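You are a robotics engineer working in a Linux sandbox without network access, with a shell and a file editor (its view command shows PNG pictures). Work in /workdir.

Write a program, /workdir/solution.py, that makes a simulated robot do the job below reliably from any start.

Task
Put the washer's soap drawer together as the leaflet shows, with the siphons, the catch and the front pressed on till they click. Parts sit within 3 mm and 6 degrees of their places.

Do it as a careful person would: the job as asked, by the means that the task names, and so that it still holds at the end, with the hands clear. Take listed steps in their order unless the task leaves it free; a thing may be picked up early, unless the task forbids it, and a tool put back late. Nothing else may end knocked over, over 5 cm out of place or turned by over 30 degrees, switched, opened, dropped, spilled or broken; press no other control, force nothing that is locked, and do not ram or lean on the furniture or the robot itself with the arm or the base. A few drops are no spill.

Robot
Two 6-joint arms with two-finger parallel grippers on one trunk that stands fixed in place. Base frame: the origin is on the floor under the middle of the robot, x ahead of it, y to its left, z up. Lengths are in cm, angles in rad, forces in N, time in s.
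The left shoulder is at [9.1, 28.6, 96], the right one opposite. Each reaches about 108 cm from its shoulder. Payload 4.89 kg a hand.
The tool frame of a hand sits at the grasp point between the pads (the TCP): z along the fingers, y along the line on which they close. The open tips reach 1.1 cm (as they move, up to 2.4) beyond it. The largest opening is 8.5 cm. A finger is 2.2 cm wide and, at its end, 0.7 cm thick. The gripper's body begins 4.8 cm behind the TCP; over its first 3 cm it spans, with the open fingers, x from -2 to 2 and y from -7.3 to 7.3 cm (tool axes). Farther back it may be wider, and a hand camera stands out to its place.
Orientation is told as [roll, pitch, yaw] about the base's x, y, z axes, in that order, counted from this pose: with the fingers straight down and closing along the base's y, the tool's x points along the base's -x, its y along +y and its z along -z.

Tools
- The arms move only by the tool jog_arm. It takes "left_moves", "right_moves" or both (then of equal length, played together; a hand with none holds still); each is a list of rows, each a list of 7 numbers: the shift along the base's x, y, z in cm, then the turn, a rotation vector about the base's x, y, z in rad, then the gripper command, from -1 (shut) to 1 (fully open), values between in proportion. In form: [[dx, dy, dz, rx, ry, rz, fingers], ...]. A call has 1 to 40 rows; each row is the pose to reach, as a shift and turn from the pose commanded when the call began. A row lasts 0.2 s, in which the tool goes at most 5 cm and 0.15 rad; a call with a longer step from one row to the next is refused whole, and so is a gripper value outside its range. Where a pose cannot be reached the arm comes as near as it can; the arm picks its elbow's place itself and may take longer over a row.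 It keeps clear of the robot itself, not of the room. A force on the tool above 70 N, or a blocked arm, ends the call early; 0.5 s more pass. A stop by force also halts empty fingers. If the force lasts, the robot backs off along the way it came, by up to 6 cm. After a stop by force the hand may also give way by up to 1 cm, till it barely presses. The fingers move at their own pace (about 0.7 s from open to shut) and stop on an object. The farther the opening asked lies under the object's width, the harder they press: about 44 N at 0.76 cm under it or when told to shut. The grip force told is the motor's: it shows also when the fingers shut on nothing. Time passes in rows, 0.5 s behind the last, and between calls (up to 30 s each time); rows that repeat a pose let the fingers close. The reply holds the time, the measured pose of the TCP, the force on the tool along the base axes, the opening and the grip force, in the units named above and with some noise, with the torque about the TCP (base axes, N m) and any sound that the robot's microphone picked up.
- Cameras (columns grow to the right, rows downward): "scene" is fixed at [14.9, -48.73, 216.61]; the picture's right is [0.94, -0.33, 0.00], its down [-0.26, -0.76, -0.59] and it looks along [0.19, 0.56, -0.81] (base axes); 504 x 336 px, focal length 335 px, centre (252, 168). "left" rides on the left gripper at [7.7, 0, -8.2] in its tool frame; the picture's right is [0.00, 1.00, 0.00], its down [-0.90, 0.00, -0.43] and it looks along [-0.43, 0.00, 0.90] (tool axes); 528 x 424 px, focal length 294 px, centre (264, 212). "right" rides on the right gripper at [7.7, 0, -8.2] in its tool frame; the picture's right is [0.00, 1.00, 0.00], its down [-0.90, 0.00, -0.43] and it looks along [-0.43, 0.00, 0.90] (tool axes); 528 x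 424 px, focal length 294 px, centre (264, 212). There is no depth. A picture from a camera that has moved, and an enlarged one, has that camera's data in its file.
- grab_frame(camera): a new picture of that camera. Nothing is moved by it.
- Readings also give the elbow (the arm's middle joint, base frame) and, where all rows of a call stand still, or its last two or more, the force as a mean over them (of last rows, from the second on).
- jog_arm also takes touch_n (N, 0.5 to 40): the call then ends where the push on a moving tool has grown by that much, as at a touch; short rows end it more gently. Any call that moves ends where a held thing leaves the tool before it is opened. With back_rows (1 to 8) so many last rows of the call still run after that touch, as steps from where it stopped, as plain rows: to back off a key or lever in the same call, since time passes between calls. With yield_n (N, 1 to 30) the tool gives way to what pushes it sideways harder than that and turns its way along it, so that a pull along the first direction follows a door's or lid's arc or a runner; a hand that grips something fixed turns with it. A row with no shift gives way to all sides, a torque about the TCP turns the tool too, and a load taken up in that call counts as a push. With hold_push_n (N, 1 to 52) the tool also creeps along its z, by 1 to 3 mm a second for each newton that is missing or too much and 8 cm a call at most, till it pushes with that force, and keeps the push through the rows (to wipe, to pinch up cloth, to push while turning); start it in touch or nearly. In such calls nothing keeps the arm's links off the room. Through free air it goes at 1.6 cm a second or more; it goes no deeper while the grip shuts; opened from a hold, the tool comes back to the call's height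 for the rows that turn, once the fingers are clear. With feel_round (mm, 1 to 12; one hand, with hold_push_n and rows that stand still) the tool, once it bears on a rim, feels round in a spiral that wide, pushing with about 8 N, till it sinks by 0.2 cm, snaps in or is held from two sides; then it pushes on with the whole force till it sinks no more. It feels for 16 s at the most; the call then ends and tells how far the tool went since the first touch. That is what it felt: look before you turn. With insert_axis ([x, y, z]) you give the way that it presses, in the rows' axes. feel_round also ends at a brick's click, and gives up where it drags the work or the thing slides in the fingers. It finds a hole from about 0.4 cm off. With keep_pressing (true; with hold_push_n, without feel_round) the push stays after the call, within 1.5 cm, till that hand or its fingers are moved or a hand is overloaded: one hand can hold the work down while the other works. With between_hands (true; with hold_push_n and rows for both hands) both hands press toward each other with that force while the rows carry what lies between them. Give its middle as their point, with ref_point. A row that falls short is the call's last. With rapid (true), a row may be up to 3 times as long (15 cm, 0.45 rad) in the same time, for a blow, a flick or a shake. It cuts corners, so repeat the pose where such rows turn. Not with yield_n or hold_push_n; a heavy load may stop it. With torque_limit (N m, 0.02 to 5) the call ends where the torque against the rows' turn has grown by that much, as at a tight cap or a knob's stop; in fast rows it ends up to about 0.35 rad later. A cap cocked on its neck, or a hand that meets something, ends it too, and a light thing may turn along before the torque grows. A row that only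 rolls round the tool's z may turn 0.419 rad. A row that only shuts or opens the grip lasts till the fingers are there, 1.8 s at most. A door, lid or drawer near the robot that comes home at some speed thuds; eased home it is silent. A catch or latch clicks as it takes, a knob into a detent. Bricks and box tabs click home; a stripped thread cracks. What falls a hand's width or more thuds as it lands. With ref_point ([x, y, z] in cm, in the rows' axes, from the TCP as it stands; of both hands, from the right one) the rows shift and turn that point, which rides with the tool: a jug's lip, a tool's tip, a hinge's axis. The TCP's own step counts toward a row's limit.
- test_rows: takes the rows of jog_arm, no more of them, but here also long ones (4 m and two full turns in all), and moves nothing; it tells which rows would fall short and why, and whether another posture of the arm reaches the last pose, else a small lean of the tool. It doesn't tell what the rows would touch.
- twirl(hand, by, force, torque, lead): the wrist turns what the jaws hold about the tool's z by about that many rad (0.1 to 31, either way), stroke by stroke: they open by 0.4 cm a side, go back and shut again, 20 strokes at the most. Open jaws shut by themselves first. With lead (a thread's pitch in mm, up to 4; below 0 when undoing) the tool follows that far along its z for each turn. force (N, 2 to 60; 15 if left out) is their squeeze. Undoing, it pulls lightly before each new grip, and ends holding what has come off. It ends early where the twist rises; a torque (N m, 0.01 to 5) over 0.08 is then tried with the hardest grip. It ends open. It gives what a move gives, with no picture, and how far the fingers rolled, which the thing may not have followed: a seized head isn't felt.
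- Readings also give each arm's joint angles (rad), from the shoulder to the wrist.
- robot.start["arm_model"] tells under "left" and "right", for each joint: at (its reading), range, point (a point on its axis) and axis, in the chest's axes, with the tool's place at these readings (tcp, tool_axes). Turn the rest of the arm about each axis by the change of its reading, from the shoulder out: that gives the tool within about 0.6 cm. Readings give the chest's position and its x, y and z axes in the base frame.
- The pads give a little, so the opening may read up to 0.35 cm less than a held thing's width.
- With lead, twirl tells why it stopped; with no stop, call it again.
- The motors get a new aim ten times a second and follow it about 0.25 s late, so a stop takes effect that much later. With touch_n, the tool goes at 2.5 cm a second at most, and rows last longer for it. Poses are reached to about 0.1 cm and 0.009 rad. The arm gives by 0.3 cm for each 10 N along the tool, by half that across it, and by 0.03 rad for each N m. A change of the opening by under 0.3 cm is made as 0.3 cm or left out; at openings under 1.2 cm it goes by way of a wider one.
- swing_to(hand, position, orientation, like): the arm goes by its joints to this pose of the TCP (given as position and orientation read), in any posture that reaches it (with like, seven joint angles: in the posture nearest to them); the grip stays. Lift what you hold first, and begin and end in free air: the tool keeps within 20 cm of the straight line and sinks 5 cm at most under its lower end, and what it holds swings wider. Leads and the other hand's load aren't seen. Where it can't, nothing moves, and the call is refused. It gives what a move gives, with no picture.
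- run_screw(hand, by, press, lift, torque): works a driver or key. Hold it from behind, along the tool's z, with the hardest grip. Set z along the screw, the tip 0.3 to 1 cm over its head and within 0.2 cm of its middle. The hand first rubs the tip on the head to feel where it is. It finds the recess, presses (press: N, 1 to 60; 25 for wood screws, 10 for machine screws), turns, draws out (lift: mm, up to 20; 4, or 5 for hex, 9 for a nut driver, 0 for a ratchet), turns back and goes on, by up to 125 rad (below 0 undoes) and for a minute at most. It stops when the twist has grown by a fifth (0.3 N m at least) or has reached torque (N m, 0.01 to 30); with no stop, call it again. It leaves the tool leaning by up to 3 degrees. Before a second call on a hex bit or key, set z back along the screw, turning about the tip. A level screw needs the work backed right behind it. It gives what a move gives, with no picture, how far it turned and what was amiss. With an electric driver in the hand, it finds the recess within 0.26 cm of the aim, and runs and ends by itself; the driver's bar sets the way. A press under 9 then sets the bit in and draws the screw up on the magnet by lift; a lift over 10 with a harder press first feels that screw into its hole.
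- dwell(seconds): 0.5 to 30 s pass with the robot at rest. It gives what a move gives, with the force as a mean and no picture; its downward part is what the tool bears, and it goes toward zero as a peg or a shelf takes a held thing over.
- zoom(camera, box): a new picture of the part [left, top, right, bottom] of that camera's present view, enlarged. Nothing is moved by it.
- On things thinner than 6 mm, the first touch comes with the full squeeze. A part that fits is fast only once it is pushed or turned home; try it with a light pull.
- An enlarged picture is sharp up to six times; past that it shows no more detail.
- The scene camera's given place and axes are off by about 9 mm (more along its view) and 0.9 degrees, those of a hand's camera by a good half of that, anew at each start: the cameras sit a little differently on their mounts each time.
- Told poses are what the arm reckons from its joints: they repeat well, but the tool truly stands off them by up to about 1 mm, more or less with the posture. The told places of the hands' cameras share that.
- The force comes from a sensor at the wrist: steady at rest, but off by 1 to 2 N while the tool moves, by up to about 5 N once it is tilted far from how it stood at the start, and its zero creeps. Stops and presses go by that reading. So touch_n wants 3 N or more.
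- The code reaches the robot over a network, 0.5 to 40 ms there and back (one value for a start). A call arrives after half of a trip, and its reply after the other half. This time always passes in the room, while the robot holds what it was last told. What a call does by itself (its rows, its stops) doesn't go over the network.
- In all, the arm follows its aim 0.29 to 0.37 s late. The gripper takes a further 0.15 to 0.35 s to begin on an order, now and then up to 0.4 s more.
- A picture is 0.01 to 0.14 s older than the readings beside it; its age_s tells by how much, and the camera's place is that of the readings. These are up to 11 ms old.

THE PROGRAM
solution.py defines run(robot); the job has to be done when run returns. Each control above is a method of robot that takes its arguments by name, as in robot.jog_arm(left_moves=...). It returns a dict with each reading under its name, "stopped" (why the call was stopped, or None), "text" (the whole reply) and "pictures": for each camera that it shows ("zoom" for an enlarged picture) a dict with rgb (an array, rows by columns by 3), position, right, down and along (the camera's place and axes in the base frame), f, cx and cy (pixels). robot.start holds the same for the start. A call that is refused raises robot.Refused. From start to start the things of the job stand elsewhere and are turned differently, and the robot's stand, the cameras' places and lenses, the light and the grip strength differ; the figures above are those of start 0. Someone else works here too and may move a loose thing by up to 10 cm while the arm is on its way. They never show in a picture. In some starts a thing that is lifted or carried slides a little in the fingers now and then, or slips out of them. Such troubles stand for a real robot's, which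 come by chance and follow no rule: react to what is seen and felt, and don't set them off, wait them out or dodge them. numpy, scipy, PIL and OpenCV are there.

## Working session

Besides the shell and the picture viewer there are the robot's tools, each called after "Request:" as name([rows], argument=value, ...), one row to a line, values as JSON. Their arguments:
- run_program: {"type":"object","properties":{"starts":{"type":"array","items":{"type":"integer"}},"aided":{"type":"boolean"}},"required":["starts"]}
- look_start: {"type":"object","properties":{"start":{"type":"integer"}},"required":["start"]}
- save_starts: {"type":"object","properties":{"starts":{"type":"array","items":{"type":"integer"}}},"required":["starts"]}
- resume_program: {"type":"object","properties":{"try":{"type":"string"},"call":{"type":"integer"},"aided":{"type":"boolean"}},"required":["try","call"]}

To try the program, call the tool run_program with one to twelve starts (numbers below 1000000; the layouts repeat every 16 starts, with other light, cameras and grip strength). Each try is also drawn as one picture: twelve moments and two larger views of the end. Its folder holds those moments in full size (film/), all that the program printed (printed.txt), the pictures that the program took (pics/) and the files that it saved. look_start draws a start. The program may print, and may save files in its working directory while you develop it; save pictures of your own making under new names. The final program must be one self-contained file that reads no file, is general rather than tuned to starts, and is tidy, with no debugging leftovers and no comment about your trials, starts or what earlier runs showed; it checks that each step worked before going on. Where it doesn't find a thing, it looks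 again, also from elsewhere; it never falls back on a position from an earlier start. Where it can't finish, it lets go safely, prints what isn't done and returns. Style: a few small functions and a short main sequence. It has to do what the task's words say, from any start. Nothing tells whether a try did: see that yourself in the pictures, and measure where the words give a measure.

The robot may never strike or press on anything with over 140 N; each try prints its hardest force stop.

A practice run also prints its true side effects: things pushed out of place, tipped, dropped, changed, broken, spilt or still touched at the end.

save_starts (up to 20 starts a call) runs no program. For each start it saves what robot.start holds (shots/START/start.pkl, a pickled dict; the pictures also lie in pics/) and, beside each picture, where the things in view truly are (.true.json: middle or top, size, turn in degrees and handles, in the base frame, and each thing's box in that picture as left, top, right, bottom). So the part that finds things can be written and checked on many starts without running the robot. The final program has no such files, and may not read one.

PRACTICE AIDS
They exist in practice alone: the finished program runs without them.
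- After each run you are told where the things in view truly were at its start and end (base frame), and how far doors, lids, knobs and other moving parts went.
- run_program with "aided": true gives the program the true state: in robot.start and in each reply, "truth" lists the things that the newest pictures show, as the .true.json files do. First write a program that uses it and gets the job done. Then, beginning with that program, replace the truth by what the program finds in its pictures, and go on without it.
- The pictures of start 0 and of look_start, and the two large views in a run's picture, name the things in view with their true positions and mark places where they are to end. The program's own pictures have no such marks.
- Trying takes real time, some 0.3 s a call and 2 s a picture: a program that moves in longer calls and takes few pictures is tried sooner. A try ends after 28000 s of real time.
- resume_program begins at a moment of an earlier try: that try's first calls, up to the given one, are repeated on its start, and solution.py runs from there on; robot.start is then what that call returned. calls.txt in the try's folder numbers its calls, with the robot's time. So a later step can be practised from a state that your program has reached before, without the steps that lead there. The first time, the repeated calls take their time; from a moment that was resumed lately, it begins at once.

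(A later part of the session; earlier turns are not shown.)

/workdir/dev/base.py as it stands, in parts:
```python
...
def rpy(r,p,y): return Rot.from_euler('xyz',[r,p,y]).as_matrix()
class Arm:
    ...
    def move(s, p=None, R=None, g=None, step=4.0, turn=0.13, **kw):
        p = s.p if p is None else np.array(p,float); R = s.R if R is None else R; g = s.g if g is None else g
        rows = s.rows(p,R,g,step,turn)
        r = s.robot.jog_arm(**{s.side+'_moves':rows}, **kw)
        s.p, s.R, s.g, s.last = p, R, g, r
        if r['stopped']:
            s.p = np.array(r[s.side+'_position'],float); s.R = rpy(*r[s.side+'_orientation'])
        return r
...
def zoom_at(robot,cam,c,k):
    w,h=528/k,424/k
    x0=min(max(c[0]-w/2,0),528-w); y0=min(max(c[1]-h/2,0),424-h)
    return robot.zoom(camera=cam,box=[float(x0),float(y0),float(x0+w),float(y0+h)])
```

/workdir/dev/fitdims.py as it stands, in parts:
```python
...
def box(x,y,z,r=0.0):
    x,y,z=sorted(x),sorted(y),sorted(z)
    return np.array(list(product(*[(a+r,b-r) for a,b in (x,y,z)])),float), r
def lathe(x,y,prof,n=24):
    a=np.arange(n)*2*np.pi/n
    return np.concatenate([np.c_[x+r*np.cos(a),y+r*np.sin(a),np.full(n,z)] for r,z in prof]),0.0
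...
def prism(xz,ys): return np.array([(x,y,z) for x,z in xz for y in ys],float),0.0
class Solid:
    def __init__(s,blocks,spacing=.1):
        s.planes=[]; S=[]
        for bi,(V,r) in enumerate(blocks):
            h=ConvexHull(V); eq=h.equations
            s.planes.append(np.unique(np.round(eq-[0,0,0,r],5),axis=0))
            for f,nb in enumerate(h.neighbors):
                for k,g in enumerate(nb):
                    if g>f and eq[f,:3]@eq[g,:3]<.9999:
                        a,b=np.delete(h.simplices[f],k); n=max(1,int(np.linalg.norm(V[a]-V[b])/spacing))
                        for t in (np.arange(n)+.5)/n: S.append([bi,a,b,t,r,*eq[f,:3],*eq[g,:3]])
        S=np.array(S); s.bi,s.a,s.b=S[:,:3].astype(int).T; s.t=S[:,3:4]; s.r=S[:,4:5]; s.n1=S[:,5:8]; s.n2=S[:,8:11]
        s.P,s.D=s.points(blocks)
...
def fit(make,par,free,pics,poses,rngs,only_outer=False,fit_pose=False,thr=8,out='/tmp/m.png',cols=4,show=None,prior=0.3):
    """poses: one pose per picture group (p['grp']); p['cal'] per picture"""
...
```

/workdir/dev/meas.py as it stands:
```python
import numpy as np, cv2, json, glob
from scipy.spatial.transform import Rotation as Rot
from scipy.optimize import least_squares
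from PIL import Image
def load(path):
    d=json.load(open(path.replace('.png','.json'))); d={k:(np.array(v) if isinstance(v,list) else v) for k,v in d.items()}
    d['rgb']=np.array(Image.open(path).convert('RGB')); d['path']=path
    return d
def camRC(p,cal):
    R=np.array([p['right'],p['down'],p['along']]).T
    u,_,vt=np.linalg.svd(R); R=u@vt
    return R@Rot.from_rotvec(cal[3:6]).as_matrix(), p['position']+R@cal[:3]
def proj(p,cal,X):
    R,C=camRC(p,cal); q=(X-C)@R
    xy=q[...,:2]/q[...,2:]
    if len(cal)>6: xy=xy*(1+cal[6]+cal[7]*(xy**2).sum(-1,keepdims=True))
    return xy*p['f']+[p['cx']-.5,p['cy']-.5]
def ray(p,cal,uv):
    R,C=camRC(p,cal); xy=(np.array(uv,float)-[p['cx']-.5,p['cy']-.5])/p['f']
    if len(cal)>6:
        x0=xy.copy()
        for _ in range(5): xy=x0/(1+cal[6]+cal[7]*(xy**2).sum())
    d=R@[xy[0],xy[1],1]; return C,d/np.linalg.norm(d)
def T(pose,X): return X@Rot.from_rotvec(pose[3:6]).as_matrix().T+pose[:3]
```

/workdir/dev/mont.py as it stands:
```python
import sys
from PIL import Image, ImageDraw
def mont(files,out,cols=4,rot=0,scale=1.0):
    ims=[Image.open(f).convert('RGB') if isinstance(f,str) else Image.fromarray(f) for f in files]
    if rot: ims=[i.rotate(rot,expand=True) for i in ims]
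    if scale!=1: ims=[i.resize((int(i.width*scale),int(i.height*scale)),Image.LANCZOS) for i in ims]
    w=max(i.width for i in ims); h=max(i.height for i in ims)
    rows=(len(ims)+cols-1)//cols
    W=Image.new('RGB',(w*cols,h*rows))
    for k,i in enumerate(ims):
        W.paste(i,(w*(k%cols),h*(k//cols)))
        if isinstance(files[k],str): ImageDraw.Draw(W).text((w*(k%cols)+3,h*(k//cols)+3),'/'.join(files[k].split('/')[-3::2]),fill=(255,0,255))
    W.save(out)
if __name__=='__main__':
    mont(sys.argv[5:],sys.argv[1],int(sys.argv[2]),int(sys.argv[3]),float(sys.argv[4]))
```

View /tmp/m.png

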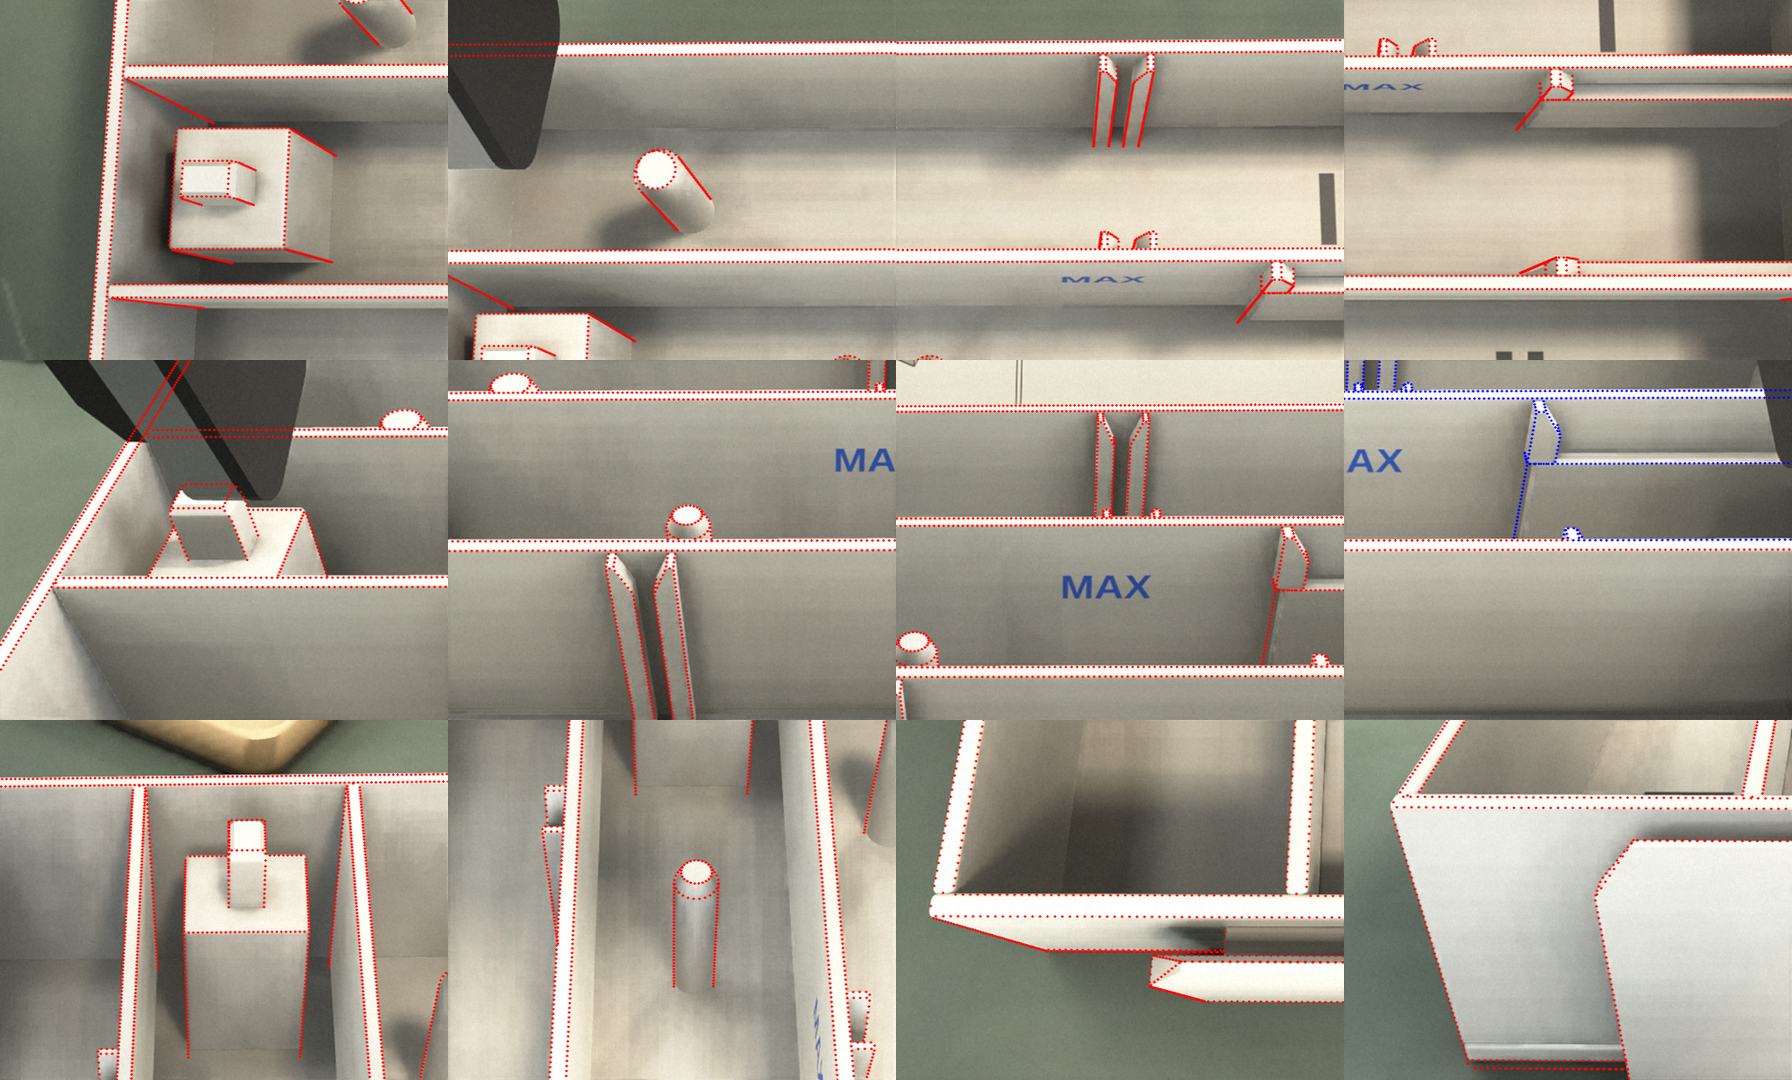

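```bash
cd /workdir; cat > dev/m5.py <<'EOF'
from fitdims import *
calR=np.array([0.2436, 0.2319, 0.7656, 0.0028, 0.0097, 0.0006])
def get(run,ns,cal):
    out=[]
    for g,n in enumerate(ns):
        p=load(f'/workdir/runs/{run}/pics/{n:03d}_zoom.png'); p['cal']=cal; p['grp']=g; out.append(p)
    return out
def centre_on(pics,make,par,pose):
    # shift each pose sideways so the projected box matches the colour blob's box
    out=[]
    for p in pics:
        hsv=cv2.cvtColor(p['rgb'],cv2.COLOR_RGB2HSV); V=np.concatenate([v for v,r in make(par)]); u=proj(p,p['cal'],T(pose,V))
        c=(u.min(0)+u.max(0))/2; h0=int(np.median(hsv[int(c[1])-15:int(c[1])+15,int(c[0])-25:int(c[0])+25,0][hsv[int(c[1])-15:int(c[1])+15,int(c[0])-25:int(c[0])+25,1]>120]))
        m=((abs((hsv[...,0].astype(int)-h0+90)%180-90)<7)&(hsv[...,1]>110)).astype(np.uint8)
        n,lab,st,ce=cv2.connectedComponentsWithStats(m); k=1+np.argmax(st[1:,4]/(1+np.linalg.norm(ce[1:]-c,axis=1)/30))
        b=st[k,:2]+st[k,2:4]/2; R,C=camRC(p,p['cal']); d=(b-c)*np.linalg.norm(pose[:3]-C)/p['f']
        q=pose.copy(); q[:3]+=R[:,:2]@d; out.append(q)
    return out
w=sys.argv[1]; a=np.radians(-117)
if w in('green','blue'):
    g=w=='green'
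    pics=get('004_start1',[43,51,59] if g else [44,52,60],np.zeros(6)); pose=np.r_[([65.5,24.3] if g else [70,33.2]),74.4,0,0,a]
    par=dict(R=1.35 if g else 1.2,r=.95 if g else .8,rt=.75 if g else .6,z1=.15,z2=.45,z3=5.15)
    make=lambda q:[lathe(0,0,[(q['R'],0),(q['R'],q['z1']),(q['r'],q['z2'])],48),lathe(0,0,[(q['r'],.1),(q['r'],q['z3']),(q['rt'],5.4)],48)]
    outer=False
if w in('teal','orange'):
    g=w=='teal'
    pics=get('004_start1',[45,53,61] if g else [46,54,62],np.zeros(6)); pose=np.r_[([75.7,19.1] if g else [80.3,28]),74.4,0,0,a]
    par=dict(t=.15,w=2.19,h=4.4,hw=1.5,hz=4.2,r=.15,ht=.6)
    make=lambda q:[box((-q['t'],q['t']),(-q['w'],q['w']),(0,q['h']),.03),box((-q['ht'],q['ht']),(-q['hw'],q['hw']),(q['hz'],5.8),q['r'])]
    outer=False
if w=='grille':
    pics=get('005_start1',[84,89,95],calR); pose=np.r_[68.7,-36.1,74.4,0,0,np.radians(-88)]
    par=dict(l=2.95,w=2.19,t=.4,hl=1.4,hw=.6,r=.15)
    make=lambda q:[box((-q['l'],q['l']),(-q['w'],q['w']),(0,q['t']),.03),box((-q['hl'],q['hl']),(-q['hw'],q['hw']),(.2,2.6),q['r'])]
    outer=False
if w=='catch':
    pics=get('005_start1',[85,90,96],calR); pose=np.r_[69.1,-46.3,74.4,0,0,np.radians(-88)]
    par=dict(w=.95,x1=-.1,z1=1.4,z2=.6,h0=-1.9,h1=-.62,hw=.44,l=2.4)
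    make=lambda q:[box((-q['l'],q['h0']),(-q['w'],q['w']),(0,1.6)),box((q['h1'],q['x1']),(-q['w'],q['w']),(0,1.6)),box((-q['l'],q['x1']),(q['hw'],q['w']),(0,1.6)),box((-q['l'],q['x1']),(-q['hw'],-q['w']),(0,1.6)),prism([(q['x1'],0),(q['x1'],q['z1']),(q['l'],q['z2']),(q['l'],0)],(-q['w'],q['w']))]
    outer=False
if w=='front':
    pics=get('004_start1',[4,9,14,18],calR); pose=np.r_[78.8,-40.7,74.4,0,0,np.radians(-178)]
    par=dict(x0=-1.55,x1=.55,x2=1.55,hw=4.5,h0=2.4,h1=3.4,r=.2,nw=3.6,nz=5,xm=-.65)
    make=lambda q:[box((q['xm'],q['x1']),(-8.5,8.5),(0,6.8),.06),box((q['x0'],q['x1']),(-8.5,8.5),(q['nz'],6.8),.06),box((q['x0'],q['x1']),(-8.5,-q['nw']),(0,6.8),.06),box((q['x0'],q['x1']),(8.5,q['nw']),(0,6.8),.06),box((0,q['x2']),(-q['hw'],q['hw']),(q['h0'],q['h1']),q['r'])]
    poses=[pose]*4
else: poses=centre_on(pics,make,par,pose)
_,poses=fit(make,par,[],pics,poses,[.3,.2],True,True,out=f'/tmp/{w}.png')
free=[k for k in par if not(w=='front' and k=='x0')]
par,poses=fit(make,par,free,pics,poses,[.25,.15,.1,.06,.04,.04],False,True,out=f'/tmp/{w}.png',cols=len(pics))
print(np.round(poses,3))
EOF
cd dev; for w in green blue teal orange grille catch front; do echo $w; python3 m5.py $w | tail -n +2; done; python3 -c "
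from mont import mont
mont(['/tmp/%s.png'%w for w in 'green teal grille catch front'.split()],'/tmp/m.png',1,0,0.9)"
```

```text
green
743 med 0.022 {'R': 1.348, 'r': 0.942, 'rt': 0.746, 'z1': 0.0, 'z2': 0.391, 'z3': 5.194}
[[ 6.5287e+01  2.4076e+01  7.5860e+01 -5.0000e-03  3.0000e-03 -1.6430e+00]
 [ 6.4559e+01  2.4349e+01  7.4828e+01 -4.0000e-03 -6.0000e-03 -2.1150e+00]
 [ 6.5591e+01  2.5380e+01  7.4770e+01 -7.0000e-03  4.0000e-03 -2.1670e+00]]
blue
751 med 0.022 {'R': 1.19, 'r': 0.79, 'rt': 0.595, 'z1': 0.001, 'z2': 0.395, 'z3': 5.194}
[[ 6.9661e+01  3.2914e+01  7.5552e+01  2.0000e-03  4.0000e-03 -2.0580e+00]
 [ 6.9061e+01  3.3256e+01  7.4817e+01 -1.0000e-03 -5.0000e-03 -2.5140e+00]
 [ 7.0127e+01  3.4305e+01  7.4810e+01 -4.0000e-03  5.0000e-03 -1.6330e+00]]
teal
487 med 0.041 {'t': 0.161, 'w': 2.71, 'h': 3.902, 'hw': 1.735, 'hz': 4.239, 'r': 0.21, 'ht': 0.636}
[[ 7.6115e+01  1.6886e+01  6.9854e+01  4.0000e-02  1.1000e-01 -2.0540e+00]
 [ 7.6327e+01  1.7955e+01  7.3847e+01 -7.8000e-02  2.0000e-01 -2.0620e+00]
 [ 7.4262e+01  1.4011e+01  7.2241e+01 -4.2000e-02 -4.0000e-02 -2.0160e+00]]
orange
501 med 0.031 {'t': 0.17, 'w': 2.137, 'h': 4.161, 'hw': 1.562, 'hz': 8.501, 'r': -2.323, 'ht': 0.644}
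[[ 7.9905e+01  2.7810e+01  7.5972e+01  4.6000e-02 -6.0000e-03 -2.0420e+00]
 [ 8.2320e+01  2.7143e+01  7.3717e+01  7.2000e-02 -8.3000e-02 -2.0630e+00]
 [ 7.9913e+01  2.7868e+01  7.4383e+01 -9.0000e-03 -4.5000e-02 -2.1340e+00]]
grille
782 med 0.026 {'l': 2.839, 'w': 2.118, 't': 0.461, 'hl': 1.357, 'hw': 0.589, 'r': 0.239}
[[ 6.8723e+01 -3.6142e+01  7.4867e+01  9.0000e-03  5.0000e-03 -1.5370e+00]
 [ 6.8048e+01 -3.6234e+01  7.4741e+01  7.0000e-03 -1.0000e-03 -1.5370e+00]
 [ 6.8702e+01 -3.6309e+01  7.4677e+01 -3.4000e-02 -5.4000e-02 -1.5520e+00]]
catch
1135 med 0.026 {'w': 0.948, 'x1': -0.132, 'z1': 1.402, 'z2': 0.654, 'h0': -1.909, 'h1': -0.644, 'hw': 0.433, 'l': 2.43}
[[ 6.9060e+01 -4.6302e+01  7.4299e+01 -3.0000e-03 -1.1000e-02 -1.5390e+00]
 [ 6.9112e+01 -4.6361e+01  7.4396e+01  6.0000e-03 -5.0000e-03 -1.5390e+00]
 [ 6.9006e+01 -4.6264e+01  7.4286e+01  2.0000e-03  6.0000e-03 -1.5400e+00]]
front/workdir/dev/fitdims.py:58: RuntimeWarning: Mean of empty slice.
  n=np.c_[t[:,1],-t[:,0]]; sc=np.linalg.norm(X-c,axis=1).mean()/p['f']
numpy/_core/_methods.py:144: RuntimeWarning: invalid value encountered in scalar divide
  ret = ret.dtype.type(ret / rcount)
Traceback (most recent call last):
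  File "/workdir/dev/m5.py", line 50, in <module>
    par,poses=fit(make,par,free,pics,poses,[.25,.15,.1,.06,.04,.04],False,True,out=f'/tmp/{w}.png',cols=len(pics))
              ~~~^^^^^^^^^^^^^^^^^^^^^^^^^^^^^^^^^^^^^^^^^^^^^^^^^^^^^^^^^^^^^^^^^^^^^^^^^^^^^^^^^^^^^^^^^^^^^^^^^
  File "/workdir/dev/fitdims.py", line 59, in fit
    K=max(2,int(rng/sc)); s=np.arange(-K-1,K+2); pts=(u[:,None]+n[:,None]*s[None,:,None]).astype(np.float32)
            ~~~^^^^^^^^
ValueError: cannot convert float NaN to integer
```

View /tmp/m.png

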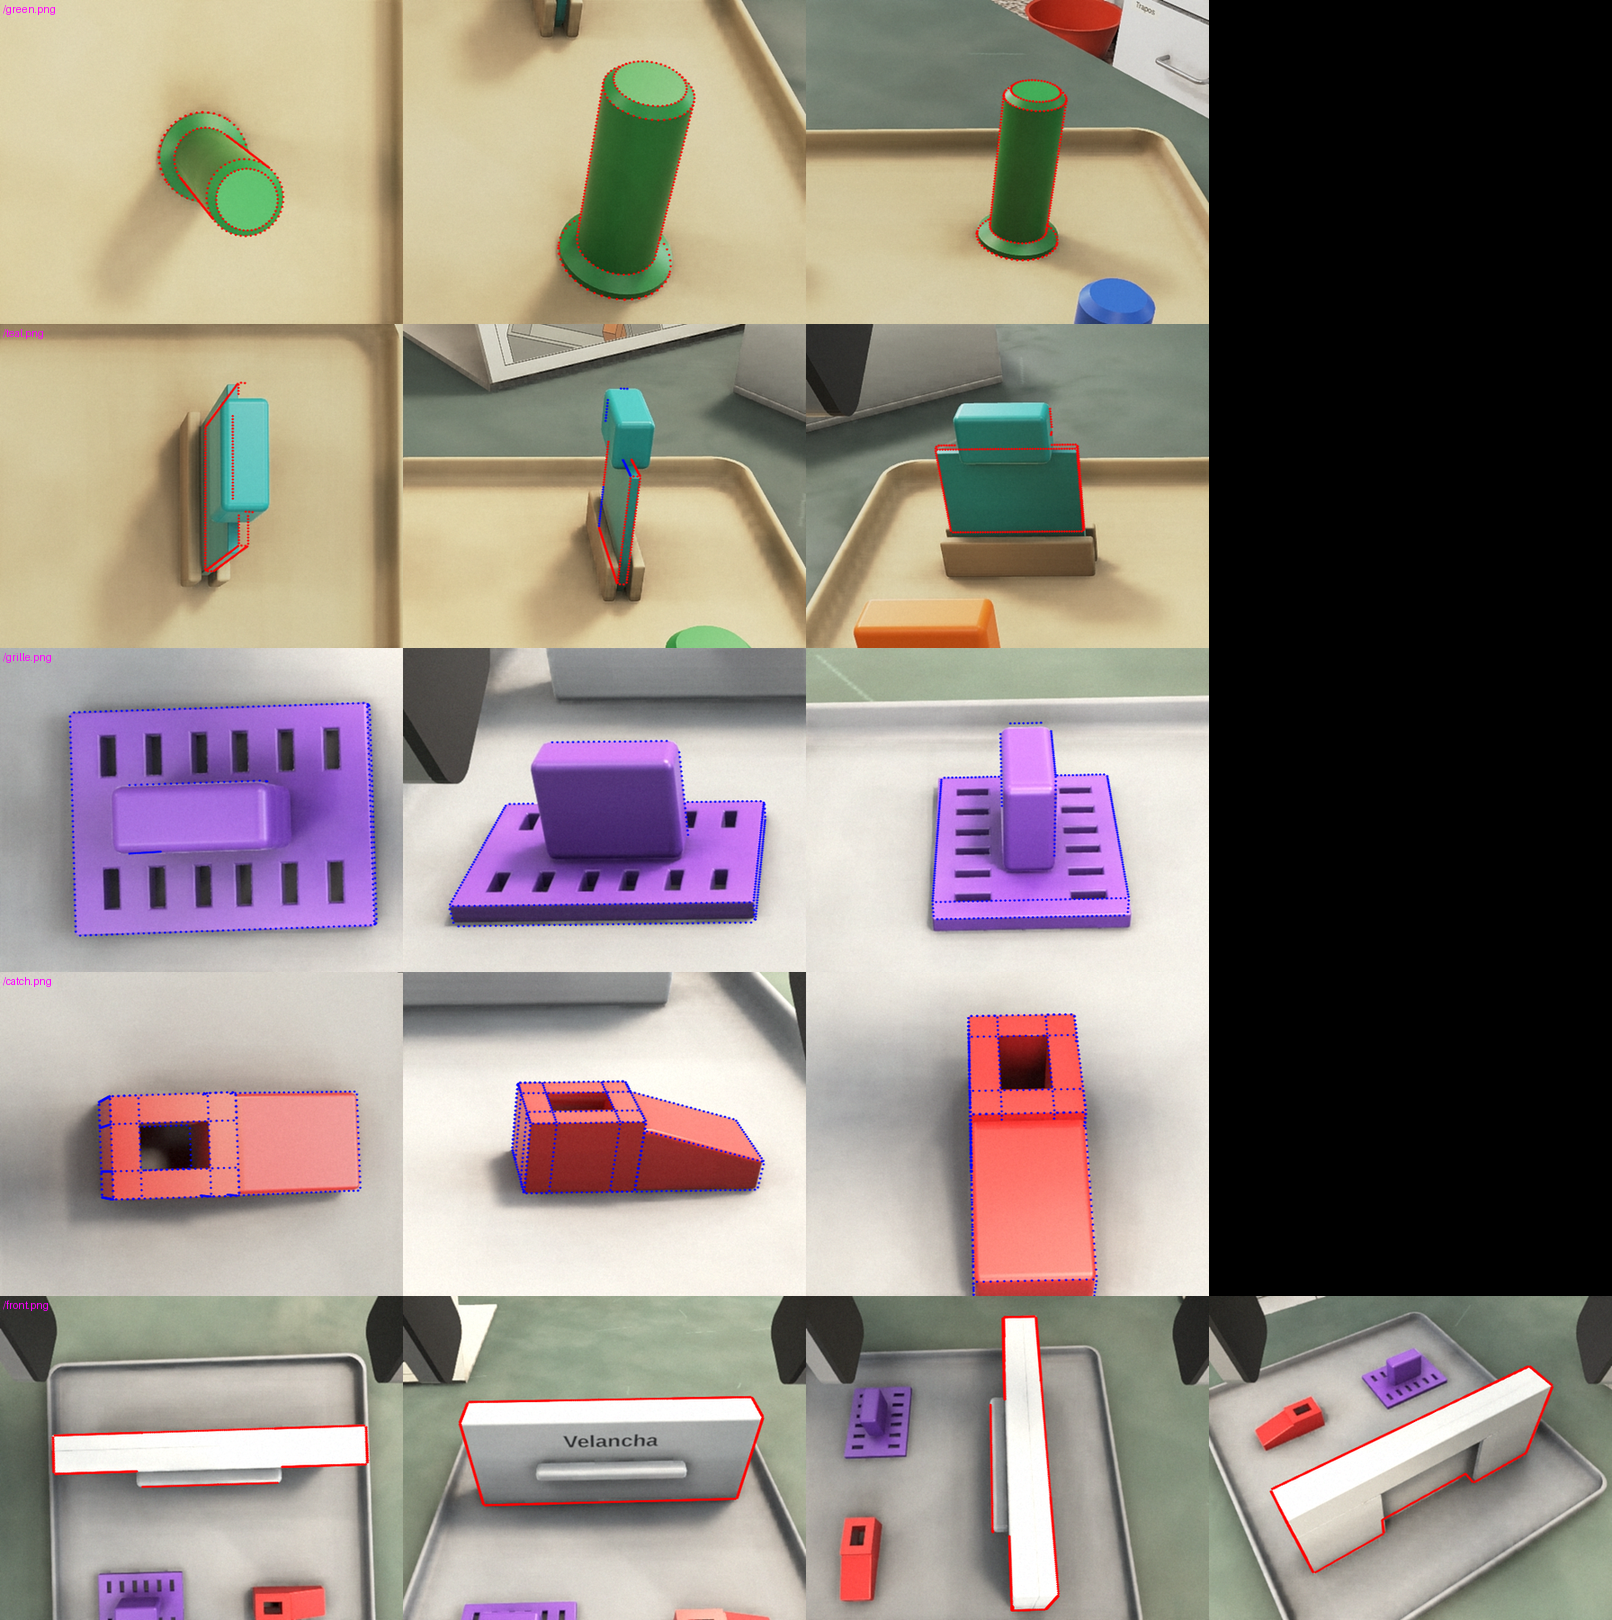

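```bash
cd /workdir/dev; sed -i 's/eq-\[0,0,0,r\]/eq-[0,0,0,.55*r]/' fitdims.py
python3 - <<'EOF'
s=open('m5.py').read()
s=s.replace("else: poses=centre_on(pics,make,par,pose)","""elif w in('teal','orange'): poses=[pose.copy() for _ in pics]
elif w=='grille': poses=[pose]*3
else: poses=centre_on(pics,make,par,pose)""")
s=s.replace("[45,53,61] if g else [46,54,62],np.zeros(6))","[45,53,61] if g else [46,54,62],calL)")
s=s.replace("def get(","calL=np.array([float(v) for v in sys.argv[2:8]] or [0]*6)\ndef get(")
s=s.replace("[.3,.2],True,True","[.2,.15],True,True").replace("[.25,.15,.1,.06,.04,.04],False,True","[.15,.1,.06,.04,.04],False,30")
s=s.replace("z1=.15,z2=.45","z1=.12,z2=.4").replace("h=4.4,hw=1.5,hz=4.2","h=4.4,hw=1.5,hz=4.3")
s=s.replace("free=[k for k in par if not(w=='front' and k=='x0')]","free=[k for k in par if not(w=='front' and k=='x0') and not (w=='grille' and k=='l')]")
open('m5.py','w').write(s)
EOF
cat > m6.py <<'EOF'
from fitdims import *
P={'g':([65.5,24.3],[43,51,59],[[65.287,24.076,75.86],[64.559,24.349,74.828],[65.591,25.38,74.77]]),'b':([70,33.2],[44,52,60],[[69.661,32.914,75.552],[69.061,33.256,74.817],[70.127,34.305,74.81]])}
def res(c):
    r=[]
    for xy,ns,ps in P.values():
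        for n,q in zip(ns,ps):
            p=load(f'/workdir/runs/004_start1/pics/{n:03d}_zoom.png')
            for dz in (0,5.4): r+=list(proj(p,c,np.r_[xy,74.4+dz])-proj(p,np.zeros(6),np.array(q)+[0,0,dz]))
    return np.r_[r,c[3:]*100]
s=least_squares(res,np.zeros(6)); print(*s.x.round(4)); print(s.fun.round(1),file=sys.stderr)
EOF
C=$(python3 m6.py); echo $C; for w in green blue teal orange grille catch front; do echo $w; python3 m5.py $w $C | tail -n +2 | head -1; done; python3 -c "
from mont import mont
mont(['/tmp/%s.png'%w for w in 'orange grille front'.split()],'/tmp/m.png',1,0,1)"
```

```text
0.3819 0.1157 0.9633 -0.0037 0.001 -0.0039
green
751 med 0.023 {'R': 1.356, 'r': 0.95, 'rt': 0.753, 'z1': 0.0, 'z2': 0.394, 'z3': 5.194}
blue
774 med 0.021 {'R': 1.207, 'r': 0.798, 'rt': 0.601, 'z1': 0.189, 'z2': 0.388, 'z3': 5.193}
teal
768 med 0.05 {'t': 0.145, 'w': 2.13, 'h': 4.485, 'hw': 1.324, 'hz': 4.325, 'r': -0.004, 'ht': 0.552}
orange
561 med 0.049 {'t': 0.147, 'w': 2.019, 'h': 4.421, 'hw': 1.286, 'hz': 4.15, 'r': 0.25, 'ht': 0.59}
grille
929 med 0.026 {'w': 2.193, 't': 0.395, 'hl': 1.396, 'hw': 0.591, 'r': 0.164}
catch
1155 med 0.027 {'w': 0.95, 'x1': -0.133, 'z1': 1.403, 'z2': 0.651, 'h0': -1.91, 'h1': -0.645, 'hw': 0.434, 'l': 2.431}
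front
4099 med 0.056 {'x1': 0.593, 'x2': 1.298, 'hw': 4.773, 'h0': 4.936, 'h1': 12.02, 'r': 0.606, 'nw': 3.256, 'nz': 4.96, 'xm': -0.624}[ 0.1 -3.1  1.6 -1.5 -0.6 -3.8 -1.4 -3.1  0.2  1.4 -0.2  1.5 -0.4 -0.2
 -0.6  1.2 -0.1 -1.1 -1.2 -0.1  1.4  4.2  1.4  4.5 -0.4  0.1 -0.4]
```

View /tmp/m.png

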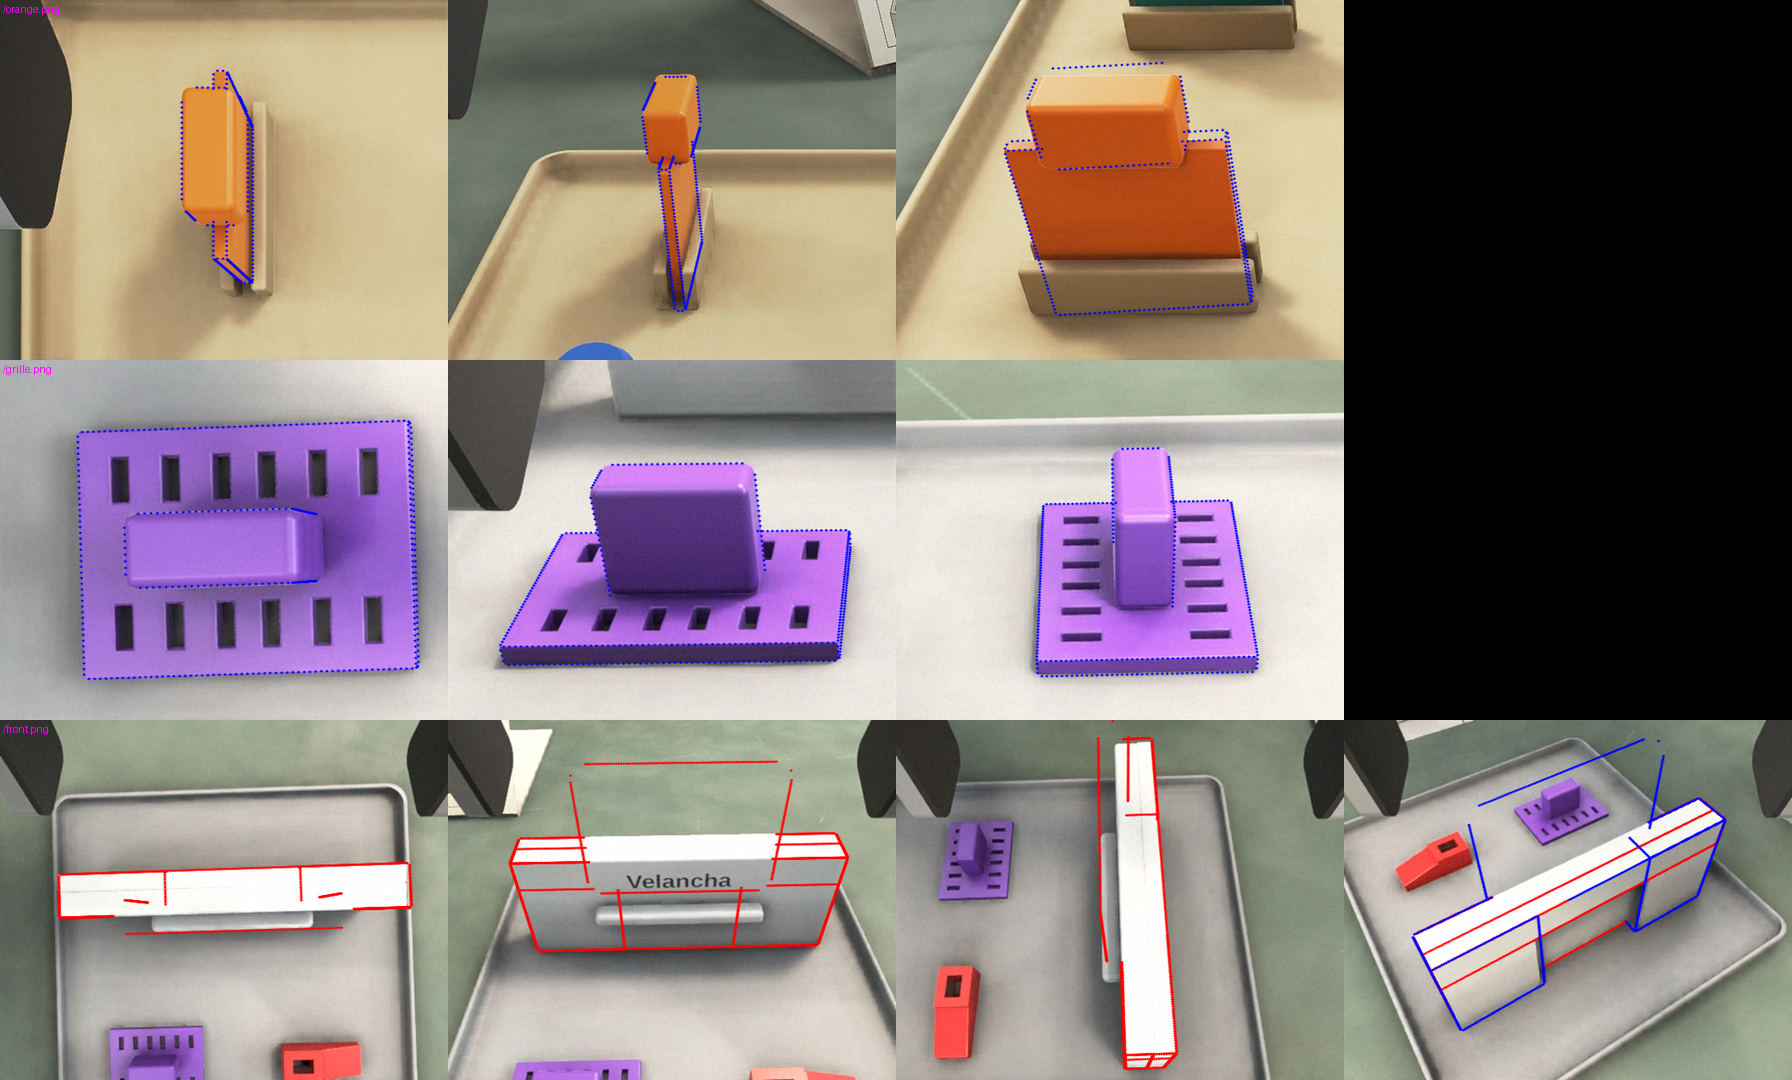

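```bash
cd /workdir/dev; cat > m7.py <<'EOF'
from fitdims import *
import fitdims
calL=np.array([0.3819,0.1157,0.9633,-0.0037,0.001,-0.0039]); calR=np.array([0.2436, 0.2319, 0.7656, 0.0028, 0.0097, 0.0006])
def get(run,ns,cal):
    out=[]
    for g,n in enumerate(ns):
        p=load(f'/workdir/runs/{run}/pics/{n:03d}_zoom.png'); p['cal']=cal; p['grp']=g; out.append(p)
    return out
old=Solid.edges
def edges(s,c):
    i,n,sil,outer=old(s,c); k=s.P[i,2]>ZMIN; return i[k],n[k],sil[k],outer[k]
Solid.edges=edges
ZMIN=1.6
for w,ns,xy in (('teal',[45,53,61],[75.7,19.1]),('orange',[46,54,62],[80.3,28])):
    pics=get('004_start1',ns,calL); pose=np.r_[xy,74.4,0,0,np.radians(-117)]
    par=dict(t=.15,w=2.19,h=4.4,hw=1.4,hz=4.2,ht=.6)
    make=lambda q:[box((-q['t'],q['t']),(-q['w'],q['w']),(0,q['h']),.03),box((-q['ht'],q['ht']),(-q['hw'],q['hw']),(q['hz'],5.8),.16)]
    _,poses=fit(make,par,[],pics,[pose]*3,[.15,.1,.1],True,300,out=f'/tmp/{w}.png')
    par,poses=fit(make,par,['t','h','hw','hz','ht'],pics,poses,[.15,.1,.06,.04,.04],False,30,out=f'/tmp/{w}.png',cols=3); print(poses.round(3))
ZMIN=-1
pics=get('004_start1',[4,9,14,18],calR); pose=np.r_[78.8,-40.7,74.4,0,0,np.radians(-178)]
par=dict(x1=.6,x2=1.55,hw=4.5,h0=2.5,h1=3.5,nw=3.6,nz=5,xm=-.65,W=8.5)
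make=lambda q:[box((q['xm'],q['x1']),(-q['W'],q['W']),(0,6.8),.06),box((-1.55,q['xm']),(-q['W'],q['W']),(q['nz'],6.8),.04),box((-1.55,q['xm']),(-q['W'],-q['nw']),(0,q['nz']),.04),box((-1.55,q['xm']),(q['W'],q['nw']),(0,q['nz']),.04),box((0,q['x2']),(-q['hw'],q['hw']),(q['h0'],q['h1']),.2)]
_,poses=fit(make,par,[],pics,[pose]*4,[.15,.1,.1],True,300,out=f'/tmp/front.png')
par,poses=fit(make,par,list(par),pics,poses,[.3,.2,.15,.1,.06,.06],False,300,out=f'/tmp/front.png',cols=4,prior=3); print(poses.round(3))
from mont import mont
mont(['/tmp/%s.png'%w for w in 'orange front'.split()],'/tmp/m.png',1,0,1)
EOF
python3 m7.py
```

```text
362 med 0.053 {}
536 med 0.029 {'t': 0.148, 'h': 4.408, 'hw': 1.377, 'hz': 4.195, 'ht': 0.585}
[[ 7.5814e+01  1.9145e+01  7.4451e+01  2.0000e-03  0.0000e+00 -2.0350e+00]
 [ 7.5747e+01  1.9170e+01  7.4504e+01 -7.0000e-03 -0.0000e+00 -2.0410e+00]
 [ 7.5797e+01  1.9313e+01  7.4378e+01 -1.7000e-02  1.0000e-03 -2.0410e+00]]
329 med 0.043 {}
482 med 0.035 {'t': 0.156, 'h': 4.516, 'hw': 1.38, 'hz': 4.137, 'ht': 0.614}
[[ 8.0255e+01  2.8083e+01  7.4405e+01 -0.0000e+00  9.0000e-03 -2.0280e+00]
 [ 8.1170e+01  2.7757e+01  7.4030e+01 -1.0000e-03 -1.0000e-02 -2.0430e+00]
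 [ 8.0207e+01  2.7723e+01  7.4318e+01 -6.0000e-02 -5.5000e-02 -1.9940e+00]]
1708 med 0.102 {}
3015 med 0.078 {'x1': 0.597, 'x2': 1.574, 'hw': 4.491, 'h0': 2.565, 'h1': 3.737, 'nw': 3.438, 'nz': 4.935, 'xm': -0.655, 'W': 8.455}
[[ 7.8816e+01 -4.0632e+01  7.4426e+01 -1.4000e-02 -0.0000e+00 -3.1090e+00]
 [ 7.8982e+01 -4.0602e+01  7.4494e+01  6.4000e-02  0.0000e+00 -3.1130e+00]
 [ 7.8906e+01 -4.0710e+01  7.4539e+01  1.2000e-02 -0.0000e+00 -3.1120e+00]
 [ 7.8874e+01 -4.0776e+01  7.4178e+01  2.0000e-03 -5.0000e-03 -3.1070e+00]]
```

View /tmp/m.png

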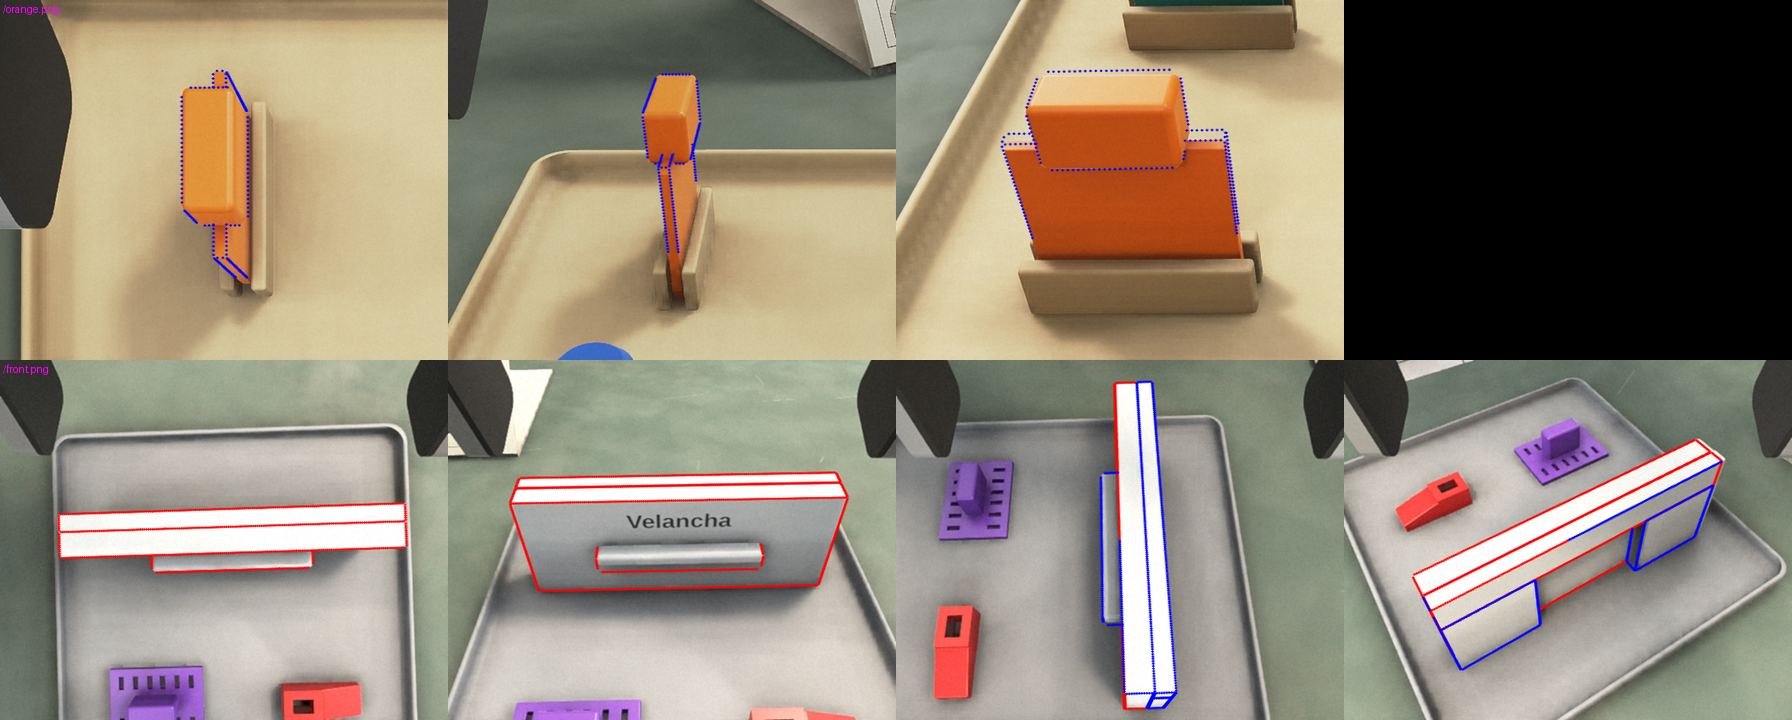

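```bash
cd /workdir
cat dev/base.py > solution.py; cat >> solution.py <<'EOF'
def run(robot):
    L, Rt = Arm(robot,'left'), Arm(robot,'right')
    T={t['name']:t for t in robot.start['truth']}
    L.move([60,22,110],rpy(0,-.2,0)); r=Rt.move([60,-22,110],rpy(0,-.2,0))
    pl=robot.grab_frame(camera='left'); pr=robot.grab_frame(camera='right')
    for r in (pl,pr): T.update({t['name']:t for t in r['truth']})
    pl=pl['pictures']['left']; pr=pr['pictures']['right']
    pickle.dump(T,open('truth.pkl','wb'))
    for n in ('green siphon','blue siphon','teal baffle','orange gate'): zoom_at(robot,'left',proj(pl,T[n]['centre']),6)
    for n in ('softener grille','release catch'): zoom_at(robot,'right',proj(pr,T[n]['centre']),6)
    zoom_at(robot,'right',proj(pr,T['drawer front']['centre']),3.5)
    for s,p in (('left',pl),('right',pr)): zoom_at(robot,s,proj(p,T['dispenser drawer tub']['centre']),3)
    c=np.array(T['drawer leaflet']['centre'])
    L.move([60,40,110]); Rt.move([c[0]-32,c[1],110],rpy(0,-.6,0))
    p=robot.grab_frame(camera='right')['pictures']['right']
    zoom_at(robot,'right',proj(p,c),2.0)
EOF
```

```text
(no output)
```

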